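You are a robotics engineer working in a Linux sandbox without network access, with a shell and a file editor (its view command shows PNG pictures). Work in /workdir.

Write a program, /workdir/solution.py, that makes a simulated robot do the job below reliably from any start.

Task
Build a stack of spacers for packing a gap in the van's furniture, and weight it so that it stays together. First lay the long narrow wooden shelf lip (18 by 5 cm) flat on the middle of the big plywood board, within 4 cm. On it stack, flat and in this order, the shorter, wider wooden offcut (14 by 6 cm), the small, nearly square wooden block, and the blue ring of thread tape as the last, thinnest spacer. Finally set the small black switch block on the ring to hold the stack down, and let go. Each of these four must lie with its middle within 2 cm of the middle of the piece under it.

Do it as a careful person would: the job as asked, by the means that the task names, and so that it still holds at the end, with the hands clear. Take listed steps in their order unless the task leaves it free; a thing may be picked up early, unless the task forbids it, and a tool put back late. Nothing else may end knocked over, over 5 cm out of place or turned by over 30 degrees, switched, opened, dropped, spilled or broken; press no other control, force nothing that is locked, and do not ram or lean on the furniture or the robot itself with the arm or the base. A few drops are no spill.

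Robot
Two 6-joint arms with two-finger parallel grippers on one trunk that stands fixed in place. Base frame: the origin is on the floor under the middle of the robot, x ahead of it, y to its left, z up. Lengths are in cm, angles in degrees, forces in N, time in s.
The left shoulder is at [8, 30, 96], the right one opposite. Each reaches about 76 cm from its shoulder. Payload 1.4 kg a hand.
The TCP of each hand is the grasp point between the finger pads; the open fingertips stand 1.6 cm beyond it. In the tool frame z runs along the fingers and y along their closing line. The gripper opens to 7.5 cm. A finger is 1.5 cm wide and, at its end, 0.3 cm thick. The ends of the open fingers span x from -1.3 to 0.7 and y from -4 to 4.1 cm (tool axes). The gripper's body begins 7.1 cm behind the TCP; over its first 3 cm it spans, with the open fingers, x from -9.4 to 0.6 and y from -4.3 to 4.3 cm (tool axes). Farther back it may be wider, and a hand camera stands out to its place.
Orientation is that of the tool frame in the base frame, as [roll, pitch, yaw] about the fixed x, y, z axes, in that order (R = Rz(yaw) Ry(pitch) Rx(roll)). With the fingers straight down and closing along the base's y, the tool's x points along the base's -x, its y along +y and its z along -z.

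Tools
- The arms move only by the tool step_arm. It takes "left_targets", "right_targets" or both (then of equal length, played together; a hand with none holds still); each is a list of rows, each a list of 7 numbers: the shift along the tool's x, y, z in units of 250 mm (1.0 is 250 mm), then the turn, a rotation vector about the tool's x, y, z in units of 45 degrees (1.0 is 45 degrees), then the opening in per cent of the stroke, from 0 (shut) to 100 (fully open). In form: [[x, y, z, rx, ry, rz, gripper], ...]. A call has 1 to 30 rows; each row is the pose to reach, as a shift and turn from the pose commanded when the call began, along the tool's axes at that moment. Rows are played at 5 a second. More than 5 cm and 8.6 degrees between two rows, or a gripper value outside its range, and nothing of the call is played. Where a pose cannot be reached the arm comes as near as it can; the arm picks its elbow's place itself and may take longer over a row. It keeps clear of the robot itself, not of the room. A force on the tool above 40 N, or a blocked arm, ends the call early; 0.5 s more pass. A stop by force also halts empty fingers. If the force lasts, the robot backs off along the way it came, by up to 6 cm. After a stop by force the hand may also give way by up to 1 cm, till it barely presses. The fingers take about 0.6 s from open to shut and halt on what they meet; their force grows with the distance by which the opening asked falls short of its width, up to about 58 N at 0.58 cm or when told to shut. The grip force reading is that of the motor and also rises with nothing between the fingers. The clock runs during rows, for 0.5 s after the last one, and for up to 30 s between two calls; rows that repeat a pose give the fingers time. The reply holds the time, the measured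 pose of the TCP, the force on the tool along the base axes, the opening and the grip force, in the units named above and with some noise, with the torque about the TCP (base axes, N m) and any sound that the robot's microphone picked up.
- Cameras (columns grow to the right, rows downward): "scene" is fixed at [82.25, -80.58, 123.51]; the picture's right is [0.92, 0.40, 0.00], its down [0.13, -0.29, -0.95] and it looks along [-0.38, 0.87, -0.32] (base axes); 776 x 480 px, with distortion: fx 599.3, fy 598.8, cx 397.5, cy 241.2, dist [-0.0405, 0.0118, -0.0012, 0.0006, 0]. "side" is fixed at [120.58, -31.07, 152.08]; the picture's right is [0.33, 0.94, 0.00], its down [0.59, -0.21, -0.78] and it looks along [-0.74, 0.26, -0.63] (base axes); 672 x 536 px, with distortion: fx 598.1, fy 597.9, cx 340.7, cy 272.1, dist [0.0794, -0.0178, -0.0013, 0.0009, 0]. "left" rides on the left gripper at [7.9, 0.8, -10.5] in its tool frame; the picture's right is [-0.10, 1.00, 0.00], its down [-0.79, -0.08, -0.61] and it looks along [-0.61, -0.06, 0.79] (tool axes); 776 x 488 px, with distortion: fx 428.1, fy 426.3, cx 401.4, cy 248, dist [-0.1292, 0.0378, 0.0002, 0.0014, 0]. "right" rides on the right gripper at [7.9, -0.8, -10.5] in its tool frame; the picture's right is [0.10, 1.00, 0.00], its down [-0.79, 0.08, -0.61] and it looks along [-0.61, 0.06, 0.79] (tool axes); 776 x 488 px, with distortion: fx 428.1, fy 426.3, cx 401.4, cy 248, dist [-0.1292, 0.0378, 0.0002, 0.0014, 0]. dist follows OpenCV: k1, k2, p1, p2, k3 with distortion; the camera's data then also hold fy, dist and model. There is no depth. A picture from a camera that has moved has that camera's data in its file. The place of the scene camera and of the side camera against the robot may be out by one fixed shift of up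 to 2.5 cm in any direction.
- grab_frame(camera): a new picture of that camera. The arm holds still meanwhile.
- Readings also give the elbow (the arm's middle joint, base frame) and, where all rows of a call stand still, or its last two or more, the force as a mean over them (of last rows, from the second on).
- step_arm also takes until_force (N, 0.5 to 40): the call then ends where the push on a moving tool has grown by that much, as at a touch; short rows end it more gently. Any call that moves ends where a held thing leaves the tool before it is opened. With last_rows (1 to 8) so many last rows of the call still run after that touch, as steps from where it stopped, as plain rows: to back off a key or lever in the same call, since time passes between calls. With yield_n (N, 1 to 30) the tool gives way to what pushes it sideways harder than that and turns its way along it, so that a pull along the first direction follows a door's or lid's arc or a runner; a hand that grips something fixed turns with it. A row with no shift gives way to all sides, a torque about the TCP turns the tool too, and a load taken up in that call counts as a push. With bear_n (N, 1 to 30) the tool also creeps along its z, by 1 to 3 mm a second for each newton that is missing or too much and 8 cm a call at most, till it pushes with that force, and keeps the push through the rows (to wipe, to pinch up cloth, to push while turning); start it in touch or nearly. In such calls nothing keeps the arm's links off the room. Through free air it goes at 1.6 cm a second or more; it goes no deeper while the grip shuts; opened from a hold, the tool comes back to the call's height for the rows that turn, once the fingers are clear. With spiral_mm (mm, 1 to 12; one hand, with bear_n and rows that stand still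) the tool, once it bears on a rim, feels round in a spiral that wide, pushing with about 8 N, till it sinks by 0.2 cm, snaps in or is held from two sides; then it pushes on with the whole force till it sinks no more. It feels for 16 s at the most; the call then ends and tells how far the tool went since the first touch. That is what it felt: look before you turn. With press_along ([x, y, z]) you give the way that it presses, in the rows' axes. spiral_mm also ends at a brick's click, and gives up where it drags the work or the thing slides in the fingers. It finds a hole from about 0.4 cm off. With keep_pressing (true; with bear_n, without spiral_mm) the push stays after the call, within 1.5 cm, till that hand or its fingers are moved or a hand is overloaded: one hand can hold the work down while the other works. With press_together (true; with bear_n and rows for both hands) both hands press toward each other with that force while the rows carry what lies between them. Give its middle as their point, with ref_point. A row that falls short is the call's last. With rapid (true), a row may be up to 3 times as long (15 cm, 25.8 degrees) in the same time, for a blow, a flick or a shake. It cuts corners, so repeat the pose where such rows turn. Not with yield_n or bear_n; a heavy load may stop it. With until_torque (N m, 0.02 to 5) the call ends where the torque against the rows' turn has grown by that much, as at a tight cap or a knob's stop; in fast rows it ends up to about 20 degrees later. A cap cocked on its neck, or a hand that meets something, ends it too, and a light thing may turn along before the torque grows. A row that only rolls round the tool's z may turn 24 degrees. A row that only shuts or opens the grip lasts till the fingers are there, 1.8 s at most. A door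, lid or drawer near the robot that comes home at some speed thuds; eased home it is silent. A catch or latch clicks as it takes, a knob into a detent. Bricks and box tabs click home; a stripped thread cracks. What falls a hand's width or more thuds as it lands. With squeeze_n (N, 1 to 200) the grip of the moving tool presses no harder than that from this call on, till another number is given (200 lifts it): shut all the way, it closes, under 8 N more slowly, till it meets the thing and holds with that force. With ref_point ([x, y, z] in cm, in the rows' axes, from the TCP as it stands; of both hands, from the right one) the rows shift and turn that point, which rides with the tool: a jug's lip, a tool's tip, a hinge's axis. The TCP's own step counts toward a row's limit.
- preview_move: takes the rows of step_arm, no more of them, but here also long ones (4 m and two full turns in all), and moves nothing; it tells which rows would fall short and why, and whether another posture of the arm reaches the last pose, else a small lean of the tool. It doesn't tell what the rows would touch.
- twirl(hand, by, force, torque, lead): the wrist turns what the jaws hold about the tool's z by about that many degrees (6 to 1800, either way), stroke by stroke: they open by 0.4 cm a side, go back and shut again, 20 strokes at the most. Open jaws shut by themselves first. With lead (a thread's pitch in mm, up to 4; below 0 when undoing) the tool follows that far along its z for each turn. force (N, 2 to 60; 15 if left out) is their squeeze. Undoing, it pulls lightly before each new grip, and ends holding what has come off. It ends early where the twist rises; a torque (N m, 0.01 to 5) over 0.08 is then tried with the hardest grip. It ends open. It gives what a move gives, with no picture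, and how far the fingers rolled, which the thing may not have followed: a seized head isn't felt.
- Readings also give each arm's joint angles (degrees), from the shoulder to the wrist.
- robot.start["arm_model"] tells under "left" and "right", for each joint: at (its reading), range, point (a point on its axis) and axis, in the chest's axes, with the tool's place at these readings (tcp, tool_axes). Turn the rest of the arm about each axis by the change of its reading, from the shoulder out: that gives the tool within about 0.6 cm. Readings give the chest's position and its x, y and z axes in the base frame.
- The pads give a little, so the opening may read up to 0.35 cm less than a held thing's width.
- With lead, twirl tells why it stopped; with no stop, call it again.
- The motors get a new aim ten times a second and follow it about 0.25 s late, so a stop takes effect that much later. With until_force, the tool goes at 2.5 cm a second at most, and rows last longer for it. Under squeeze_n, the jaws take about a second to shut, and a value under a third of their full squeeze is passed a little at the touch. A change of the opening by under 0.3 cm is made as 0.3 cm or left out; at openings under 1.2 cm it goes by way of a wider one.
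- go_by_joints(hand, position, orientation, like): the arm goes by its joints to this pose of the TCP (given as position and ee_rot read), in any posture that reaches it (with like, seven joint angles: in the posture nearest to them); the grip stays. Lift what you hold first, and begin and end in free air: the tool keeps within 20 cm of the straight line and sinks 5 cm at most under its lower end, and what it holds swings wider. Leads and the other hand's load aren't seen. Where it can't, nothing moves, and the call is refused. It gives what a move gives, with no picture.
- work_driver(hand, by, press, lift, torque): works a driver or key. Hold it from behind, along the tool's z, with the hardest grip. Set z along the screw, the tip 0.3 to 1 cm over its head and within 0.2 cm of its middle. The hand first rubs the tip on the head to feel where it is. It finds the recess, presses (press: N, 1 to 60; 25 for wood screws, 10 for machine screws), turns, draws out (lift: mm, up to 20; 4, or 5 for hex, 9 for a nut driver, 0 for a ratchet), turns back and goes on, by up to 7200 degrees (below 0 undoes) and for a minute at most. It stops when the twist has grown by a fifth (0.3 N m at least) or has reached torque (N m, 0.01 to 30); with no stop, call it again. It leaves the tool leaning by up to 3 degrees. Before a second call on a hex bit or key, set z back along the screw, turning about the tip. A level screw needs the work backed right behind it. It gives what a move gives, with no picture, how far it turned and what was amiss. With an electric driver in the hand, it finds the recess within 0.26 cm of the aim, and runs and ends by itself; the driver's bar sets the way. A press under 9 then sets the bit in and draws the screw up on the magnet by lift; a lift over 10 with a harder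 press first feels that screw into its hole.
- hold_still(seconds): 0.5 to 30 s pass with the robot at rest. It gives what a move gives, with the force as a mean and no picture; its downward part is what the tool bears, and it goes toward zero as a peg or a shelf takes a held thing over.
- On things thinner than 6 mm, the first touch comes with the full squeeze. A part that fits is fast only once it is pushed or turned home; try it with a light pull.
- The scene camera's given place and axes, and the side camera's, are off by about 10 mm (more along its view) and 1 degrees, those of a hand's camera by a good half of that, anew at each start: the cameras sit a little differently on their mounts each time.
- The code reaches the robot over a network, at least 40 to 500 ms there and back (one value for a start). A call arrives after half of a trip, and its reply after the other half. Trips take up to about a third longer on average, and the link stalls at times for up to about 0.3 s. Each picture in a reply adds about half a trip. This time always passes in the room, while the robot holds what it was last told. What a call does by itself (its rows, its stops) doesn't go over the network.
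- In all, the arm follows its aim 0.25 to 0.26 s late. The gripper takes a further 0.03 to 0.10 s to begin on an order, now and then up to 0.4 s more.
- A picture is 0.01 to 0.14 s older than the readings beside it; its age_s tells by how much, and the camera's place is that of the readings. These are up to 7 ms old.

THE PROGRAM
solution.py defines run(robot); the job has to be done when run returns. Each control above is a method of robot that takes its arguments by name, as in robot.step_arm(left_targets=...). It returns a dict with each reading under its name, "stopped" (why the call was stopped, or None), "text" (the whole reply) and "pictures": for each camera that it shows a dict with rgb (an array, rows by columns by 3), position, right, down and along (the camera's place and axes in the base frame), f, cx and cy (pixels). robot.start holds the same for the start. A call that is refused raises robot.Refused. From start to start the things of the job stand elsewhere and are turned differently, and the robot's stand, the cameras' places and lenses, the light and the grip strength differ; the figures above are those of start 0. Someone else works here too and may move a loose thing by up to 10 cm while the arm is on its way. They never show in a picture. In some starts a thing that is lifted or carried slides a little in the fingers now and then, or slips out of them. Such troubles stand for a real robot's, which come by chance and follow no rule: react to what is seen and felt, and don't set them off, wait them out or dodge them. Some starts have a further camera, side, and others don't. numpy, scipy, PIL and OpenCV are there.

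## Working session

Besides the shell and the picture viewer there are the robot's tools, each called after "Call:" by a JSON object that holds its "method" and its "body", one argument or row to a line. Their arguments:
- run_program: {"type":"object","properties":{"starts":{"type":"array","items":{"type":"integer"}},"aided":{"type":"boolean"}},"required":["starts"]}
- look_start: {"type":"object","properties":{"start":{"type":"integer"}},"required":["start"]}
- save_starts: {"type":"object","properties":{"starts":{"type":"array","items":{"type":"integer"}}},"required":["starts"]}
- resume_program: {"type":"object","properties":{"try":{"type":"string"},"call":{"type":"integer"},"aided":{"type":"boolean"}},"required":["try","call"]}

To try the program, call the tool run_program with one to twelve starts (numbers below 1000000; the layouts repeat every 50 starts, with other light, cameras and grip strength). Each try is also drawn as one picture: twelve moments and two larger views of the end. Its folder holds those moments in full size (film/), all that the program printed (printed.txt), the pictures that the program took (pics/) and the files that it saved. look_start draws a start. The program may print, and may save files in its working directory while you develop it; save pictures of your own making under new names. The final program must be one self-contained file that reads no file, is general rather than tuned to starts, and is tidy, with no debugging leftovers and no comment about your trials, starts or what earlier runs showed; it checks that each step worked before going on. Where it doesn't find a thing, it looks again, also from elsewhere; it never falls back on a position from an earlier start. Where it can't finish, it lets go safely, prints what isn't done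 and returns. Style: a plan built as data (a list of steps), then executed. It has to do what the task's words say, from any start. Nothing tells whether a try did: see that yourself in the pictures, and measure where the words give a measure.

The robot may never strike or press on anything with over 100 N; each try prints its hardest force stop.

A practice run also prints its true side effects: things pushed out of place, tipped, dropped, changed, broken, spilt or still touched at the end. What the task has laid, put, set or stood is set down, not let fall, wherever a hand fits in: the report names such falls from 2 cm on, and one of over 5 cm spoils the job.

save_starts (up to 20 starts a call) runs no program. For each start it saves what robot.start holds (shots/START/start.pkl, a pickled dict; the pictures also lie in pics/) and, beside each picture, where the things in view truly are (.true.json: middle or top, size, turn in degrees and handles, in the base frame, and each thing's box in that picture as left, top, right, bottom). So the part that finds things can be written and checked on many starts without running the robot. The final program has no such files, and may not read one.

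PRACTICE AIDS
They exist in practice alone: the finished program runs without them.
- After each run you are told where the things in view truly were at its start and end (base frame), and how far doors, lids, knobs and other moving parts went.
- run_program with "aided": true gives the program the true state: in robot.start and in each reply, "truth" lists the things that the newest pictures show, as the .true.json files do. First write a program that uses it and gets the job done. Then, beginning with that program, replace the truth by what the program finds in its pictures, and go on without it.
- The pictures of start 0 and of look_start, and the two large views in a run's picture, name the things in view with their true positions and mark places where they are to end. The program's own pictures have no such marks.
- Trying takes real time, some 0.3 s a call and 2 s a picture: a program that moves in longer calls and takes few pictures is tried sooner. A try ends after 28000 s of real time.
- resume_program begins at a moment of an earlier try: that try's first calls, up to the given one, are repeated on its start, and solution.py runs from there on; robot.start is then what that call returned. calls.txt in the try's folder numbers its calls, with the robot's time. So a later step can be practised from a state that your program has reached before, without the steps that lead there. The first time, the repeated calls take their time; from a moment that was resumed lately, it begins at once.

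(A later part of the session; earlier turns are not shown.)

```bash
cd /workdir && ls && wc -l src/*.py && cat src/a_geometry.py src/b_shapes.py
```

```text
__pycache__
base.py
build.sh
cal1.py
cal10.py
cal2.py
cal3.py
cal4.py
cal5.py
cal6.py
cal7.pkl
cal7.py
cal8.py
cal9.py
chk1.py
det0.py
det1.py
det2.py
det3.py
det4.py
dev.py
dim1.py
exp1.py
exp2.py
exp3.py
exp4.py
exp5.py
exp6.py
exp7.py
fing.pkl
fr1.py
hook.py
hook2.py
kin.py
lg.py
lib.py
look1.py
mk.sh
mock.py
mont.py
pics
plan1.py
runs
shots
solution.py
src
start0
v
vis0.py
vis1.py
  174 src/a_geometry.py
  131 src/b_shapes.py
  118 src/c_picture.py
  301 src/d_world.py
  105 src/e_finding.py
   79 src/f_arm.py
  103 src/g_room.py
  158 src/h_plan.py
  322 src/i_work.py
 1491 total
"""Stacks four spacers on the plywood board and weights them with the switch block.

The hand cameras fit edge models of the things and of the fingers. One filter keeps the
things' poses together with each arm's own errors, so the fingers are steered by where
they really are. Lengths are in cm; angles are in degrees unless they are rotation vectors.
"""
from dataclasses import dataclass
from itertools import product

import cv2
import numpy as np

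HANDS = ("left", "right")
SIDE = {"left": 1, "right": -1}
BENCH_Z = 90.0
UP = np.array([0.0, 0.0, 1.0])


# ---------------------------------------------------------------- geometry

def turn(vector):
    return cv2.Rodrigues(np.asarray(vector, float))[0]


def turn_vector(rotation):
    skew = (rotation - rotation.T)[[2, 0, 1], [1, 2, 0]] / 2
    sine, cosine = np.linalg.norm(skew), (np.trace(rotation) - 1) / 2
    if cosine < -0.9:
        return cv2.Rodrigues(np.ascontiguousarray(rotation))[0].ravel()
    return skew * (np.arctan2(sine, cosine) / sine if sine > 1e-12 else 1.0)


def frame(position=(0, 0, 0), rotation=None):
    pose = np.eye(4)
    pose[:3, 3] = position
    if rotation is not None:
        left, _, right = np.linalg.svd(rotation)
        pose[:3, :3] = left @ right
    return pose


def nudge(six):
    """The frame of a shift and a rotation vector."""
    pose = np.eye(4)
    pose[:3, 3], pose[:3, :3] = six[:3], turn(six[3:])
    return pose


def inverse(pose):
    back = np.eye(4)
    back[:3, :3] = pose[:3, :3].T
    back[:3, 3] = -back[:3, :3] @ pose[:3, 3]
    return back


def apply(pose, points):
    return np.asarray(points) @ pose[:3, :3].T + pose[:3, 3]


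def shifted(pose, by):
    return frame(by) @ pose


def flat(x, y, z, yaw):
    return nudge([x, y, z, 0, 0, np.radians(yaw)])


def yaw_of(pose):
    return bearing(pose[:, 0])


def lean_of(pose):
    return np.degrees(np.arccos(np.clip(pose[2, 2], -1, 1)))


def wrap(angle, period=360):
    return (angle + period / 2) % period - period / 2


def ahead(heading):
    return np.array([np.cos(np.radians(heading)), np.sin(np.radians(heading)), 0.0])


def bearing(vector):
    return np.degrees(np.arctan2(vector[1], vector[0]))


def tool_frame(position, heading, tilt):
    """Jaws level, fingers tilted from straight down toward the heading, camera behind them."""
    sine, cosine = np.sin(np.radians(tilt)), np.cos(np.radians(tilt))
    x, z = -cosine * ahead(heading) - sine * UP, sine * ahead(heading) - cosine * UP
    return frame(position, np.column_stack([x, np.cross(z, x), z]))


def apart(a, b):
    """The distance and the angle between two poses."""
    angle = np.linalg.norm(turn_vector(a[:3, :3].T @ b[:3, :3]))
    return np.linalg.norm(a[:3, 3] - b[:3, 3]), np.degrees(angle)


def between(a, b, share):
    pose = a @ nudge(np.r_[0, 0, 0, share * turn_vector(a[:3, :3].T @ b[:3, :3])])
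    pose[:3, 3] = a[:3, 3] + share * (b[:3, 3] - a[:3, 3])
    return pose


def read_pose(reply, hand):
    roll, pitch, yaw = np.radians(reply[hand + "_ee_rot"])
    return frame(reply[hand + "_position"], turn([0, 0, yaw]) @ turn([0, pitch, 0]) @ turn([roll, 0, 0]))


class Kinematics:
    """An arm's six joints, from the model that the robot gives."""

    def __init__(self, start, hand):
        model, chest = start["arm_model"][hand], np.array(start["chest position"])
        self.used = np.linalg.norm(model["axis"], axis=1) > 0.5
        self.at, self.range, self.points, axes = (
            np.array(model[key], float)[self.used] for key in ("at", "range", "point", "axis"))
        self.points += chest
        self.axes = axes / np.linalg.norm(axes, axis=1)[:, None]
        self.tool = frame(chest + model["tcp"], np.array(model["tool_axes"]).T)

    def chain(self, joints):
        """The tool's pose, a point on each joint's axis, and the axes."""
        pose, points, axes = np.eye(4), np.empty((6, 3)), np.empty((6, 3))
        for i, angle in enumerate(np.radians(joints - self.at)):
            points[i], axes[i] = apply(pose, self.points[i]), pose[:3, :3] @ self.axes[i]
            link = np.eye(4)
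            link[:3, :3] = turn(self.axes[i] * angle)
            link[:3, 3] = self.points[i] - link[:3, :3] @ self.points[i]
            pose = pose @ link
        return pose @ self.tool, points, axes

    def forward(self, joints):
        return self.chain(joints)[0]

    def solve(self, goal, seed, margin=1.0):
        """The joints that reach the goal, or None."""
        joints, last = np.array(seed, float), np.inf
        for count in range(40):
            pose, points, axes = self.chain(joints)
            error = np.r_[goal[:3, 3] - pose[:3, 3], 20 * turn_vector(goal[:3, :3] @ pose[:3, :3].T)]
            size = np.linalg.norm(error)
            if size < 0.005:
                return joints
            if count > 8 and size > 0.97 * last:
                break
            slope = np.vstack([np.cross(axes, pose[:3, 3] - points).T, 20 * axes.T])
            step = np.degrees(np.linalg.solve(slope.T @ slope + min(size, 2) * np.eye(6), slope.T @ error))
            step *= min(1, 30 / abs(step).max())
            joints = np.clip(joints + step, self.range[:, 0] + margin, self.range[:, 1] - margin)
            last = size
        return None

    def sample(self, path, cm, degrees=None):
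        """A path of joint readings, cut into steps of the tool no longer than these."""
        samples = [path[0]]
        for a, b in zip(path, path[1:]):
            distance, angle = apart(self.forward(a), self.forward(b))
            if distance > cm or angle > (degrees or 2.2 * cm):
                count = int(max(distance / cm, angle / (degrees or 2.2 * cm))) + 1
                samples += self.sample(list(np.linspace(a, b, count + 1)), cm, degrees)[1:]
            else:
                samples.append(b)
        return samples

    def loads(self, joints):
        """About how hard the arm's own weight turns each joint, in units of 3 N m."""
        pose, points, axes = self.chain(joints)
        masses = [(2, 0.9, points[2]), (3, 0.7, points[3]), (4, 0.4, points[4]),
                  (6, 1.0, apply(pose, [-4, 0, -11]))]
        return np.array([sum(mass * np.cross(place - points[i], -UP) @ axes[i]
                             for last, mass, place in masses if i < last) for i in range(6)]) / 30


# ---------------------------------------------------------------- shapes

def rectangle(length, width, rounding=0.0):
    signs = np.array([[1, 1], [-1, 1], [-1, -1], [1, -1]])
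    return np.array([sign * ([length / 2 - rounding, width / 2 - rounding]) + rounding * ahead(90 * i + angle)[:2]
                     for i, sign in enumerate(signs) for angle in ((0, 45, 90) if rounding else (0,))])


def circle(diameter, corners):
    angles = np.arange(corners) * 2 * np.pi / corners
    return np.c_[np.cos(angles), np.sin(angles)] * diameter / 2 * (1 + np.pi ** 2 / (3 * corners ** 2))


def centroid(outline):
    moments = cv2.moments(outline.astype(np.float32))
    return np.array([moments["m10"], moments["m01"]]) / moments["m00"]


def dotted(line, step):
    """Points along a line of corners, no more than step apart."""
    line = np.array(line, float)
    return np.vstack([np.linspace(a, b, int(np.linalg.norm(b - a) / step) + 1, endpoint=False)
                      for a, b in zip(line, line[1:])] + [line[-1]])


# Which way the log colour changes from outside an edge to inside it.
TONES = {"wood": (1, -1.55, 0.55), "blue": (-1, 0, 1), "black": (-1, -1, -1), "steel": (-1, 0, 1),
         "lit": (1, 1, 1), "shaded": (0, -1, -1), "any": (0, 0, 0)}


class Prism:
    """An upright prism over a convex outline, in its thing's own axes."""

    def __init__(self, outline, low, high, tone):
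        self.outline, self.low, self.high, self.tone = np.array(outline, float), low, high, tone
        along = np.roll(self.outline, -1, axis=0) - self.outline
        outward = np.c_[along[:, 1], -along[:, 0], np.zeros(len(along))]
        outward /= np.linalg.norm(outward, axis=1)[:, None]
        self.normals = np.vstack([outward, UP, -UP])
        self.offsets = np.r_[(outward[:, :2] * self.outline).sum(axis=1), high, -low]

    def corners(self):
        return np.array([[x, y, z] for z in (self.low, self.high) for x, y in self.outline])

    def distance(self, points):
        """Roughly how far the points lie outside; below zero inside."""
        beyond = points @ self.normals.T - self.offsets
        side, level = beyond[..., :-2].max(axis=-1), beyond[..., -2:].max(axis=-1)
        return np.hypot(np.maximum(side, 0), np.maximum(level, 0)) + np.minimum(np.maximum(side, level), 0)

    def hides(self, points, eye, rim):
        room = self.offsets + rim - points @ self.normals.T
        rate = (eye - points) @ self.normals.T
        share = room / np.where(abs(rate) < 1e-9, 1e-9, rate)
        return np.where(rate < 0, share, 0).max(axis=1).clip(0) < np.where(rate >= 0, share, 1).min(axis=1)

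    def edges(self, eye):
        """The edges in sight, each as its two ends, a way into its face, and its tone."""
        facing = self.normals @ eye > self.offsets
        sides, top, bottom = facing[:-2], facing[-2], facing[-1]
        wall = "shaded" if self.tone == "wood" else self.tone
        crease = {"wood": "lit", "blue": "any"}.get(self.tone)
        found = []
        for i, a in enumerate(self.outline):
            b = self.outline[(i + 1) % len(sides)]
            for z, cap, down, tone in ((self.high, top, -UP, self.tone), (self.low, bottom, UP, wall)):
                if cap and sides[i]:
                    found.append((np.r_[a, z], np.r_[b, z], -self.normals[i], crease))
                elif cap:
                    found.append((np.r_[a, z], np.r_[b, z], -self.normals[i], tone))
                elif sides[i]:
                    found.append((np.r_[a, z], np.r_[b, z], down, wall))
            if sides[i] != sides[i - 1]:
                inward = (b if sides[i] else self.outline[i - 1]) - a
                found.append((np.r_[a, self.low], np.r_[a, self.high], np.r_[inward, 0], wall))
        return [edge for edge in found if edge[3]]


@dataclass
class Shape:
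    title: str
    body: Prism
    period: float = 180          # the turn after which it looks the same; 0 if round
    fittings: tuple = ()
    pins: float = 0              # how far thin parts stand out of its top
    squeeze: float = 58

    @property
    def parts(self):
        return [self.body, *self.fittings]

    @property
    def top(self):
        return max(part.high for part in self.parts)

    @property
    def bulk(self):
        return Prism(self.body.outline, 0, self.top + self.pins, self.body.tone)

    @property
    def rim(self):
        """Points round its underside."""
        return dotted([[x, y, 0] for x, y in [*self.body.outline, self.body.outline[0]]], 1.0)

    def span(self, direction):
        return float(np.ptp(self.body.outline @ direction[:2]))


SHAPES = {
    "board": Shape("plywood board",
                   Prism([[-4.65, -13.2], [9.27, -10.05], [1.56, 16.7], [-4.95, 13.78]], 0, 1.77, "wood"), 360),
    "lip": Shape("shelf lip", Prism(rectangle(18, 4.97), 0, 1.87, "wood")),
    "offcut": Shape("offcut", Prism(rectangle(14, 5.97), 0, 1.87, "wood")),
    "block": Shape("small block", Prism(rectangle(6.98, 5.97), 0, 1.85, "wood"),
                   fittings=(Prism(circle(2.36, 16), 2.73, 2.84, "steel"),), squeeze=35),
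    "ring": Shape("tape ring", Prism(circle(5.39, 32), 0, 1.49, "blue"), 0, squeeze=15),
    "switch": Shape("switch block", Prism(rectangle(5.46, 3.98, 0.33), 0.03, 2.9, "black"), pins=1.1, squeeze=25),
}

# One open finger in the tool's axes, y counted from its pad: the two outlines that the
# hand's camera sees, and the rest of its bulk.
FINGER_BACK = np.array([[0.57, 0, 1.39], [-0.68, 0, 1.3], [-2.93, 0, -1.71]])
FINGER_FRONT = np.array([[0.53, 0.32, 1.39], [0.97, 0.51, -1.85], [1.28, 1.13, -4.21]])
FINGER_ROOT = np.array([[0.6, 2.5, -5.2], [0.6, 2.5, -7.0], [0.6, 0, -7.0], [-7.0, 0, -6.8]])
FULL_OPENING = 7.5


def finger_points(points, opening, side):
    return (points + [0, opening / 2, 0]) * [1, side, 1]
```

```bash
cd /workdir && cat src/c_picture.py src/d_world.py
```

```text
# ---------------------------------------------------------------- pictures

GAMMA = 2.2


class Picture:
    """One picture of a hand's camera, with the means to find edges in it."""
    DIRECTIONS = 8

    def __init__(self, shot):
        self.rgb = np.asarray(shot["rgb"])[..., :3].astype(np.float32)
        self.size = np.array(self.rgb.shape[1::-1])
        self.focal = np.array([shot["f"], shot.get("fy", shot["f"])])
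        self.middle = np.array([shot["cx"], shot["cy"]])
        self.lens = np.array(shot.get("dist", [0] * 5), float)[:4]
        self.given = frame(shot["position"], np.column_stack([shot["right"], shot["down"], shot["along"]]))
        self.soft = cv2.GaussianBlur(self.rgb ** GAMMA, (0, 0), 0.7) ** (1 / GAMMA)
        self.log = np.log(cv2.GaussianBlur(self.rgb, (0, 0), 1.0) + 12)
        warmth = self.log[..., 0] - self.log[..., 2]
        wooden = (warmth > 0.2) & (self.log[..., 1] > np.percentile(self.log[..., 1], 45))
        wooden |= wooden.mean() < 0.02
        self.bench_colour = np.median(self.log[wooden], axis=0)
        self.hidden = np.zeros(self.rgb.shape[:2], np.uint8)
        slopes = [cv2.Sobel(self.log, -1, dx, 1 - dx) / 8 for dx in (1, 0)]
        self.whiten = self._whitening(slopes, wooden)
        self.maps = self._edge_maps([cv2.transform(slope, self.whiten) for slope in slopes])

    @staticmethod
    def _whitening(slopes, wooden):
        """The colour scaling under which grain and the bench's stripes have unit size."""
        samples = np.vstack([cv2.blur(slope, (3, 3))[wooden][::5] for slope in slopes]).astype(float)
        kept = samples[np.linalg.norm(samples, axis=1) <= np.percentile(np.linalg.norm(samples, axis=1), 90)]
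        for _ in range(3):
            values, vectors = np.linalg.eigh(kept.T @ kept / len(kept) + 1e-7 * np.eye(3))
            whiten = (vectors / np.sqrt(values)).T
            kept = samples[np.linalg.norm(samples @ whiten.T, axis=1) < 4]
        return whiten.astype(np.float32)

    def _edge_maps(self, slopes):
        """At half size, per blur and direction: how much more edge there is than round about."""
        strengths = []
        for angle in np.arange(self.DIRECTIONS) * np.pi / self.DIRECTIONS:
            stroke = np.zeros((11, 11), np.float32)
            for step in np.linspace(-5, 5, 41):
                stroke[round(5 + step * np.cos(angle)), round(5 - step * np.sin(angle))] += 1 / 41
            across = cv2.filter2D(cv2.addWeighted(slopes[0], np.cos(angle), slopes[1], np.sin(angle), 0), -1, stroke)
            strengths.append(np.sqrt(cv2.transform(across * across, np.ones((1, 3), np.float32))))
        maps = []
        for i, strength in enumerate(strengths):
            clear = np.maximum(strength - strengths[i - self.DIRECTIONS // 2], 0) ** 2
            edge = cv2.resize(clear / (clear + 12), None, fx=0.5, fy=0.5, interpolation=cv2.INTER_AREA)
            levels = [cv2.GaussianBlur(cv2.dilate(edge, np.ones((grow, grow))), (0, 0), blur)
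                      for grow, blur in ((3, 2.2), (1, 1.3), (1, 0.5))]
            maps.append([level - 0.7 * cv2.blur(level, (21, 21)) for level in levels])
        return np.array(maps).swapaxes(0, 1)

    def project(self, points):
        """Pixels of points that are given in the camera's axes."""
        depth = np.maximum(points[..., 2], 0.5)
        x, y = points[..., 0] / depth, points[..., 1] / depth
        k1, k2, p1, p2 = self.lens
        square = np.minimum(x * x + y * y, 2.5)
        scale = 1 + k1 * square + k2 * square * square
        bent = [x * scale + 2 * p1 * x * y + p2 * (square + 2 * x * x),
                y * scale + p1 * (square + 2 * y * y) + 2 * p2 * x * y]
        return np.stack(bent, axis=-1) * self.focal + self.middle

    def hide_fingers(self, mount, opening, rim):
        to_camera = inverse(mount)
        self.hidden[:] = 0
        for side in (1, -1):
            outline = np.vstack([FINGER_BACK[::-1], FINGER_FRONT, FINGER_ROOT[:2]])
            outline = np.vstack([finger_points(outline, opening, side), finger_points(FINGER_ROOT[3:], opening, side)])
            pixels = self.project(apply(to_camera, outline))
            pixels = np.insert(pixels, -1, pixels[-2:] + [0, 300], axis=0)
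            cv2.fillPoly(self.hidden, [np.rint(pixels).astype(np.int32)], 1)
        rail = self.project(apply(to_camera, [[0.6, y, -6.2] for y in np.linspace(-1, 1, 5) * (opening / 2 + 2.5)]))
        cv2.fillPoly(self.hidden, [np.rint(np.vstack([rail, rail[[-1, 0]] + [0, 300]])).astype(np.int32)], 1)
        self.hidden = cv2.dilate(self.hidden, cv2.getStructuringElement(cv2.MORPH_ELLIPSE, (2 * rim + 1,) * 2))

    def inside(self, pixels, border=3):
        return ((pixels > border) & (pixels < self.size - 1 - border)).all(axis=-1)

    def in_sight(self, pixels):
        x, y = np.moveaxis(np.clip(np.rint(pixels), 0, self.size - 1).astype(int), -1, 0)
        return self.inside(pixels) & (self.hidden[y, x] == 0)

    def match(self, a, b, normals, tones, reach):
        """For strokes from a to b: how far along its normal the nearest fitting edge lies, and how clear it is."""
        steps = np.arange(-reach - 2.5, reach + 2.6, 0.5)
        grid = (a[:, None, None] + (b - a)[:, None, None] * np.linspace(0.06, 0.94, 9)[None, None, :, None]
                + normals[:, None, None] * steps[None, :, None, None]).astype(np.float32)
        profile = cv2.remap(self.soft, grid.reshape(len(a), -1, 2), None, cv2.INTER_LINEAR,
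                            borderMode=cv2.BORDER_REPLICATE).reshape(*grid.shape[:3], 3).mean(axis=2)
        level = cv2.blur(profile, (9, 1))[:, 1:-1] + 12
        rise, steps = profile[:, 2:] - profile[:, :-2], steps[1:-1]
        slope = (rise / level) @ self.whiten.T
        strength = np.linalg.norm(slope, axis=2)
        strength *= np.where(((rise / level) * tones[:, None]).sum(axis=2) >= 0, 1, 0.3)
        peak = (strength >= np.roll(strength, 1, axis=1)) & (strength > np.roll(strength, -1, axis=1))
        clear = peak * strength ** 2 / (strength ** 2 + 12) * (abs(steps) <= reach)
        best = (clear * strength ** 0.25 * np.exp(-(steps / reach) ** 2)).argmax(axis=1).clip(4, len(steps) - 5)
        rows, near = np.arange(len(a)), best[:, None] + np.arange(-4, 5)
        light = (profile / 255) ** GAMMA
        even = (light[:, 2:] - light[:, :-2])[rows[:, None], near] / (level[rows, best][:, None] / 255) ** GAMMA
        bump = ((even @ self.whiten.T) * (even[:, 4:5] @ self.whiten.T)).sum(axis=2)
        bump = np.maximum(bump - 0.5 * bump.max(axis=1, keepdims=True), 0) + 1e-9
        return (bump * steps[near]).sum(axis=1) / bump.sum(axis=1), clear[rows, best]

    def from_above(self, image, camera, xs, ys, z):
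        """The image as a map of the level z, and which cells of it are in sight."""
        grid = np.stack(np.meshgrid(xs, ys, [z], indexing="ij"), axis=-1)[:, :, 0]
        points = apply(inverse(camera), grid)
        pixels = self.project(points)
        seen = self.in_sight(pixels) & (points[..., 2] > 3)
        return cv2.remap(image, pixels.astype(np.float32), None, cv2.INTER_LINEAR), seen


# ---------------------------------------------------------------- what is where

def spread(cm, degrees):
    return np.r_[np.broadcast_to(cm, 3), np.radians(np.broadcast_to(degrees, 3))]


# An arm's errors: joint offsets, the shoulder's mount, the camera's seat, and a rest that varies with posture.
OFFSETS, MOUNT, SEAT, REST = slice(0, 6), slice(6, 12), slice(12, 18), slice(18, 24)
ARM_SPREAD = np.r_[0.25, 0.3, 0.2, 3.0, 1.5, 2.7, spread([0.2, 0.3, 0.12], [0.2, 0.3, 0.3]),
                   spread([0.45, 0.45, 0.7], [0.3, 0.25, 0.7]), spread(0.1, 0.15)]
USUAL_OFFSETS = np.array([0, 0.3, 0.05, 0, 0, 0])
USUAL_MOUNT = spread([0, 0, -0.2], [0, -1.0, 0])
SAG = np.array([0, 0.12, 0.08, 0.41, 0, 0])
UPRIGHT = np.array([0.0, 26, 93, 61, 90, 0])    # in this posture the wrist's offsets leave the TCP in place

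# How little may be known of a thing's pose.
ANYWHERE = spread([6, 6, 0.02], [0.1, 0.1, 20])
LAID = spread([0.25, 0.25, 0.02], [0.1, 0.1, 2])
NUDGED = spread([0.8, 0.8, 0], [0, 0, 7])
TIPPED = spread([0.4, 0.4, 0.35], [8, 8, 4])
GRIPPED = spread([0.2, 0.12, 0.2], [1.2, 1.5, 1.2])
CREPT = spread([0.04, 0.01, 0.04], [0.1, 0.4, 0.1])
SLID = spread([0.7, 0.03, 0.7], [0.5, 9, 0.5])
DEBUG = False

# The search for edges: per round the blur, the next round's jitter in pixels, and how many guesses it keeps.
SEARCH_ROUNDS = ((0, 4, 200), (0, 3, 150), (0, 2, 100), (1, 1.5, 60), (1, 1, 40), (2, 0.7, 20), (2, 0.4, 8), (2, 0, 1))


@dataclass
class Strokes:
    """Short pieces of the edges that a picture should show, in their owners' axes."""
    owner: np.ndarray
    a: np.ndarray
    b: np.ndarray
    inward: np.ndarray
    tone: np.ndarray

    def only(self, kept):
        return Strokes(*(column[kept] for column in vars(self).values()))


class World:
    """A Kalman filter over the errors of both arms and the poses of the things."""

    def __init__(self, start):
        self.kinematics = {hand: Kinematics(start, hand) for hand in HANDS}
        sizes = {**{hand: len(ARM_SPREAD) for hand in HANDS}, **{name: 6 for name in SHAPES}}
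        ends = np.cumsum(list(sizes.values()))
        self.index = {key: np.arange(end - size, end) for (key, size), end in zip(sizes.items(), ends)}
        self.state, self.cov = np.zeros(ends[-1]), np.eye(ends[-1])
        self.anchor, self.holder, self.bench_edge = {}, {}, MAP_X[0]
        self.joints, self.loads, self.opening, self.given_seat, self.levers = {}, {}, {}, {}, {}
        self.random = np.random.default_rng(0)
        for hand in HANDS:
            self._reset(self.index[hand], ARM_SPREAD)
            self.read(hand, start)
            pose, points, axes = self.kinematics[hand].chain(UPRIGHT)
            self.levers[hand] = np.radians(np.cross(axes, pose[:3, 3] - points))[3:]
            self.given_seat[hand] = inverse(self.kinematics[hand].tool) @ Picture(start["pictures"][hand]).given

    def _reset(self, index, sigma):
        self.state[index], self.cov[index], self.cov[:, index] = 0, 0, 0
        self.cov[index, index] = np.square(sigma)

    def read(self, hand, reply):
        """Takes over an arm's readings; the farther it has moved, the less is known of its rest error."""
        kinematics = self.kinematics[hand]
        coarse = np.array(reply[hand + "_joint angles"])[kinematics.used]
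        fine = kinematics.solve(read_pose(reply, hand), coarse, margin=-5)
        joints = coarse if fine is None or abs(fine - coarse).max() > 1 else fine
        if hand in self.joints:
            keep, rest = np.exp(-np.linalg.norm(joints - self.joints[hand]) / 20), self.index[hand][REST]
            self.state[rest] *= keep
            self.cov[rest] *= keep
            self.cov[:, rest] *= keep
            self.cov[rest, rest] += (1 - keep ** 2) * ARM_SPREAD[REST] ** 2
        self.joints[hand], self.loads[hand] = joints, kinematics.loads(joints)
        self.opening[hand] = reply[hand + "_opening"]

    def tool(self, hand, state=None, joints=None):
        """Where the tool really is, now or at other joint readings."""
        errors = (self.state if state is None else state)[self.index[hand]]
        loads = self.loads[hand] if joints is None else self.kinematics[hand].loads(joints)
        joints = self.joints[hand] if joints is None else joints
        pose = self.kinematics[hand].forward(joints + USUAL_OFFSETS + errors[OFFSETS] + SAG * loads)
        shoulder = self.kinematics[hand].points[1]
        pose[:3, 3] -= shoulder + errors[OFFSETS][3:] @ self.levers[hand]
        pose = nudge(USUAL_MOUNT + errors[MOUNT]) @ pose @ nudge(errors[REST])
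        pose[:3, 3] += shoulder
        return pose

    def joints_for(self, hand, goal, seed, margin=1.0):
        """The joint readings at which the tool really is at the goal, or None."""
        kinematics, joints = self.kinematics[hand], seed
        for _ in range(3):
            error = inverse(self.tool(hand, joints=joints)) @ kinematics.forward(joints)
            joints = kinematics.solve(goal @ error, joints, margin)
            if joints is None:
                break
        return joints

    def seat(self, hand, state=None):
        """The camera's pose in the tool's axes."""
        return self.given_seat[hand] @ nudge((self.state if state is None else state)[self.index[hand][SEAT]])

    def camera(self, hand):
        return self.tool(hand) @ self.seat(hand)

    def local(self, name, state=None):
        """A thing's pose in the base frame, or in the axes of the tool that holds it."""
        return self.anchor[name] @ nudge((self.state if state is None else state)[self.index[name]])

    def pose(self, name):
        return self.tool(self.holder[name]) @ self.local(name) if self.holder[name] else self.local(name)

    def put(self, name, pose, sigma, holder=None):
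        self.anchor[name] = inverse(self.tool(holder)) @ pose if holder else pose
        self.holder[name] = holder
        self._reset(self.index[name], np.full(6, 1e-5))
        self.loosen(name, sigma)

    def loosen(self, name, sigma):
        """Lets a thing have moved by about sigma: in its own axes, or in the tool's if it is held."""
        way = np.eye(6)
        if self.holder[name]:
            tool = inverse(self.local(name))
            way[:3, :3] = way[3:, 3:] = tool[:3, :3]
            way[:3, 3:] = np.cross(tool[:3, 3], tool[:3, :3].T).T
        way[5] *= SHAPES[name].period > 0
        self.cov[np.ix_(self.index[name], self.index[name])] += way @ np.diag(sigma ** 2) @ way.T

    def held_by(self, hand):
        return next((name for name, holder in self.holder.items() if holder == hand), None)

    def middle(self, name):
        """The middle of a thing's top, where the next piece is to lie."""
        return apply(self.pose(name), [*centroid(SHAPES[name].body.outline), SHAPES[name].top])

    def forget(self, name):
        self.anchor.pop(name, None)
        self.holder.pop(name, None)

    def save(self):
        return self.state.copy(), self.cov.copy(), dict(self.anchor), dict(self.holder)

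    def restore(self, saved):
        self.state, self.cov, self.anchor, self.holder = (part.copy() for part in saved)

    def _in_camera(self, hand, state):
        """The frame of each thing, and of the fingers, in the camera's axes."""
        frames = {"fingers": inverse(self.seat(hand, state))}
        frames[hand], frames[None] = frames["fingers"], frames["fingers"] @ inverse(self.tool(hand, state))
        for name, holder in self.holder.items():
            if holder not in frames:
                frames[holder] = frames[None] @ self.tool(holder, state)
            frames[name] = frames[holder] @ self.local(name, state)
        return frames

    def _pixels(self, picture, hand, strokes, points, state):
        frames, placed = self._in_camera(hand, state), np.empty_like(points)
        for owner in set(strokes.owner):
            placed[..., strokes.owner == owner, :] = apply(frames[owner], points[..., strokes.owner == owner, :])
        return picture.project(placed)

    def _strokes(self, picture, hand, names):
        frames, rows = self._in_camera(hand, self.state), []
        for name in names:
            if name == "fingers":
                edges = [(*finger_points(line[i:i + 2], self.opening[hand], side), np.array([0, way * side, 0]), "black")
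                         for line, way in ((FINGER_BACK, 1), (FINGER_FRONT, -1)) for i in (0, 1) for side in (1, -1)]
            else:
                edges = [edge for part in SHAPES[name].parts for edge in part.edges(inverse(frames[name])[:3, 3])]
            for a, b, inward, tone in edges:
                length = np.linalg.norm(b - a) * picture.focal[0] / max(apply(frames[name], (a + b) / 2)[2], 8)
                cuts = np.linspace(a, b, max(1, round(length / 20)) + 1)
                rows += [(name, p, q, inward / np.linalg.norm(inward), TONES[tone]) for p, q in zip(cuts, cuts[1:])]
        if not rows:
            return Strokes(*[np.zeros(0)] * 5)
        strokes = Strokes(*(np.array(column) for column in zip(*rows)))
        middles = (strokes.a + strokes.b) / 2
        for owner in names:
            middles[strokes.owner == owner] = apply(frames[owner], middles[strokes.owner == owner])
        kept = (middles[:, 2] > 3) & picture.inside(picture.project(middles), -60)
        for name in self.anchor:
            back = inverse(frames[name])
            for part in SHAPES[name].parts:
                rim = np.where(strokes.owner == "fingers", 0.3, -0.02)
                kept &= ~part.hides(apply(back, middles), back[:3, 3], rim[:, None])
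        return strokes.only(kept)

    def _slopes(self, picture, hand, strokes):
        """The strokes' middles in pixels, and how they move with each part of the state."""
        middles, owners = (strokes.a + strokes.b) / 2, set(strokes.owner) - {"fingers"}
        pixels = self._pixels(picture, hand, strokes, middles, self.state)
        slopes = np.zeros((*pixels.shape, len(self.state)))
        for key in {hand} | owners | {self.holder[name] or hand for name in owners}:
            for i in self.index[key]:
                state = self.state.copy()
                state[i] += 1e-4
                slopes[..., i] = (self._pixels(picture, hand, strokes, middles, state) - pixels) / 1e-4
        return pixels, slopes

    def _search(self, picture, hand, strokes, within):
        """Moves the state to where the edges fit best, within its spread and about so many pixels."""
        pixels, slopes = self._slopes(picture, hand, strokes)
        values, vectors = np.linalg.eigh(self.cov)
        root = vectors * np.sqrt(values.clip(0))
        _, sizes, ways = np.linalg.svd((slopes @ root).reshape(-1, len(root)), full_matrices=False)
        sizes /= np.sqrt(len(pixels))
        if sizes[0] < 0.6:
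            return
        shrink = (within / np.hypot(sizes, within))[sizes > 0.5]
        ways, sizes = root @ ways[sizes > 0.5].T * shrink, sizes[sizes > 0.5] * shrink
        moves = (slopes @ ways).reshape(-1, len(sizes)).T.astype(np.float32) / 2
        a, b = self._pixels(picture, hand, strokes, np.array([strokes.a, strokes.b]), self.state)
        weights = np.minimum(np.linalg.norm(b - a, axis=1) / 20, 1.3).astype(np.float32)
        direction = np.rint(np.arctan2((b - a)[:, 0], (a - b)[:, 1]) / np.pi * Picture.DIRECTIONS).astype(int)
        blind = np.ones(picture.maps.shape[2:], bool)
        blind[2:-2, 2:-2] = False if "fingers" in strokes.owner else picture.hidden[::2, ::2][2:-2, 2:-2] > 0
        maps = np.where(blind, np.float32(0.08), picture.maps)
        guesses = 1.3 * self.random.standard_normal((int(np.clip(6 * np.prod(1 + sizes / 3), 500, 20000)), len(sizes)))
        guesses[0] = 0
        for level, jitter, kept in SEARCH_ROUNDS:
            spots = (guesses.astype(np.float32) @ moves).reshape(len(guesses), -1, 2) + (pixels / 2 + 0.25).astype(np.float32)
            x, y = (spots[..., i].clip(0, blind.shape[1 - i] - 1).astype(np.int32) for i in (0, 1))
            score = maps[level][direction % Picture.DIRECTIONS, y, x] @ weights - 0.12 * (guesses ** 2).sum(axis=1)
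            best = guesses[np.argsort(-score)[:kept]]
            guesses = np.tile(best, (2000 // kept, 1))
            guesses[len(best):] += self.random.standard_normal(guesses[len(best):].shape) * np.minimum(jitter / sizes, 0.5)
        if DEBUG: print('      search', set(strokes.owner), sizes.round(1), best[0].round(1), round(float(score.max()),1), len(pixels))
        self.state += ways @ best[0]

    def _measure(self, picture, hand, strokes, reach):
        """Each stroke's normal, the offset of its edge, that edge's clearness, and the stroke's worth."""
        middles = (strokes.a + strokes.b) / 2
        points = np.array([strokes.a, strokes.b, middles, middles + 0.05 * strokes.inward])
        a, b, middle, inner = self._pixels(picture, hand, strokes, points, self.state)
        length = np.linalg.norm(b - a, axis=1)
        normals = (b - a)[:, ::-1] * [-1, 1] / np.maximum(length, 1e-6)[:, None]
        normals *= np.where(((inner - middle) * normals).sum(axis=1) < 0, -1, 1)[:, None]
        offsets, clear = picture.match(a, b, normals, strokes.tone, reach)
        seen = np.where(strokes.owner == "fingers", picture.inside(middle), picture.in_sight(a) & picture.in_sight(b))
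        return normals, offsets, clear, seen * np.minimum(length / 20, 1)

    def _refine(self, picture, hand, strokes, prior, trust):
        """An iterated filter update, from the present state on."""
        for count, reach in enumerate((5, 4, 3, 2.5, 2, 2)):
            if count % 2 == 0:
                slopes = self._slopes(picture, hand, strokes)[1]
            normals, offsets, clear, worth = self._measure(picture, hand, strokes, reach)
            rows = np.einsum("ij,ijk->ik", normals, slopes)
            wanted, left = offsets + rows @ (self.state - prior), offsets
            for _ in range(3):
                weights = trust * worth * clear / (1 + (left / (0.3 * reach)) ** 2) ** 2
                information = rows.T @ (rows * weights[:, None])
                gain = self.cov @ np.linalg.inv(np.eye(len(prior)) + information @ self.cov)
                self.state = prior + gain @ rows.T @ (weights * wanted)
                left = wanted - rows @ (self.state - prior)
        self.cov = (gain + gain.T) / 2

    def fits(self, picture, hand, names):
        """How well the picture bears out each of these things."""
        strokes = self._strokes(picture, hand, names)
        if not len(strokes.owner):
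            return {name: Fit(0, 0, 0) for name in names}
        _, offsets, clear, worth = self._measure(picture, hand, strokes, 2.5)
        met = worth * np.minimum(clear / 0.6, 1) * np.clip(2 - abs(offsets), 0, 1)
        a, b = self._pixels(picture, hand, strokes, np.array([strokes.a, strokes.b]), self.state)
        whole = np.minimum(np.linalg.norm(b - a, axis=1) / 20, 1)
        return {name: Fit(*(float(part[strokes.owner == name].sum()) for part in (whole, worth, met))) for name in names}

    def observe(self, picture, hand, names, within=1e6, trust=1.0):
        """Fits these things, or the fingers, to a picture. Gives the fit of each."""
        prior, strokes = self.state.copy(), self._strokes(picture, hand, names)
        if len(strokes.owner) > 3:
            self._search(picture, hand, strokes, within)
            strokes = self._strokes(picture, hand, names)
        if len(strokes.owner) > 3:
            self._refine(picture, hand, strokes, prior, trust)
        else:
            self.state = prior
        return self.fits(picture, hand, names)


@dataclass
class Fit:
    """How many strokes of a thing face the camera, how many the picture should show, and how many it does."""
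    whole: float
    due: float
    met: float

    @property
    def share(self):
        return self.met / max(self.due, 1e-6)

    def convinces(self, name):
        wooden = SHAPES[name].body.tone == "wood"
        return self.due > max(0.65 * self.whole, 4) and self.share > (0.9 if wooden else 0.65)
```

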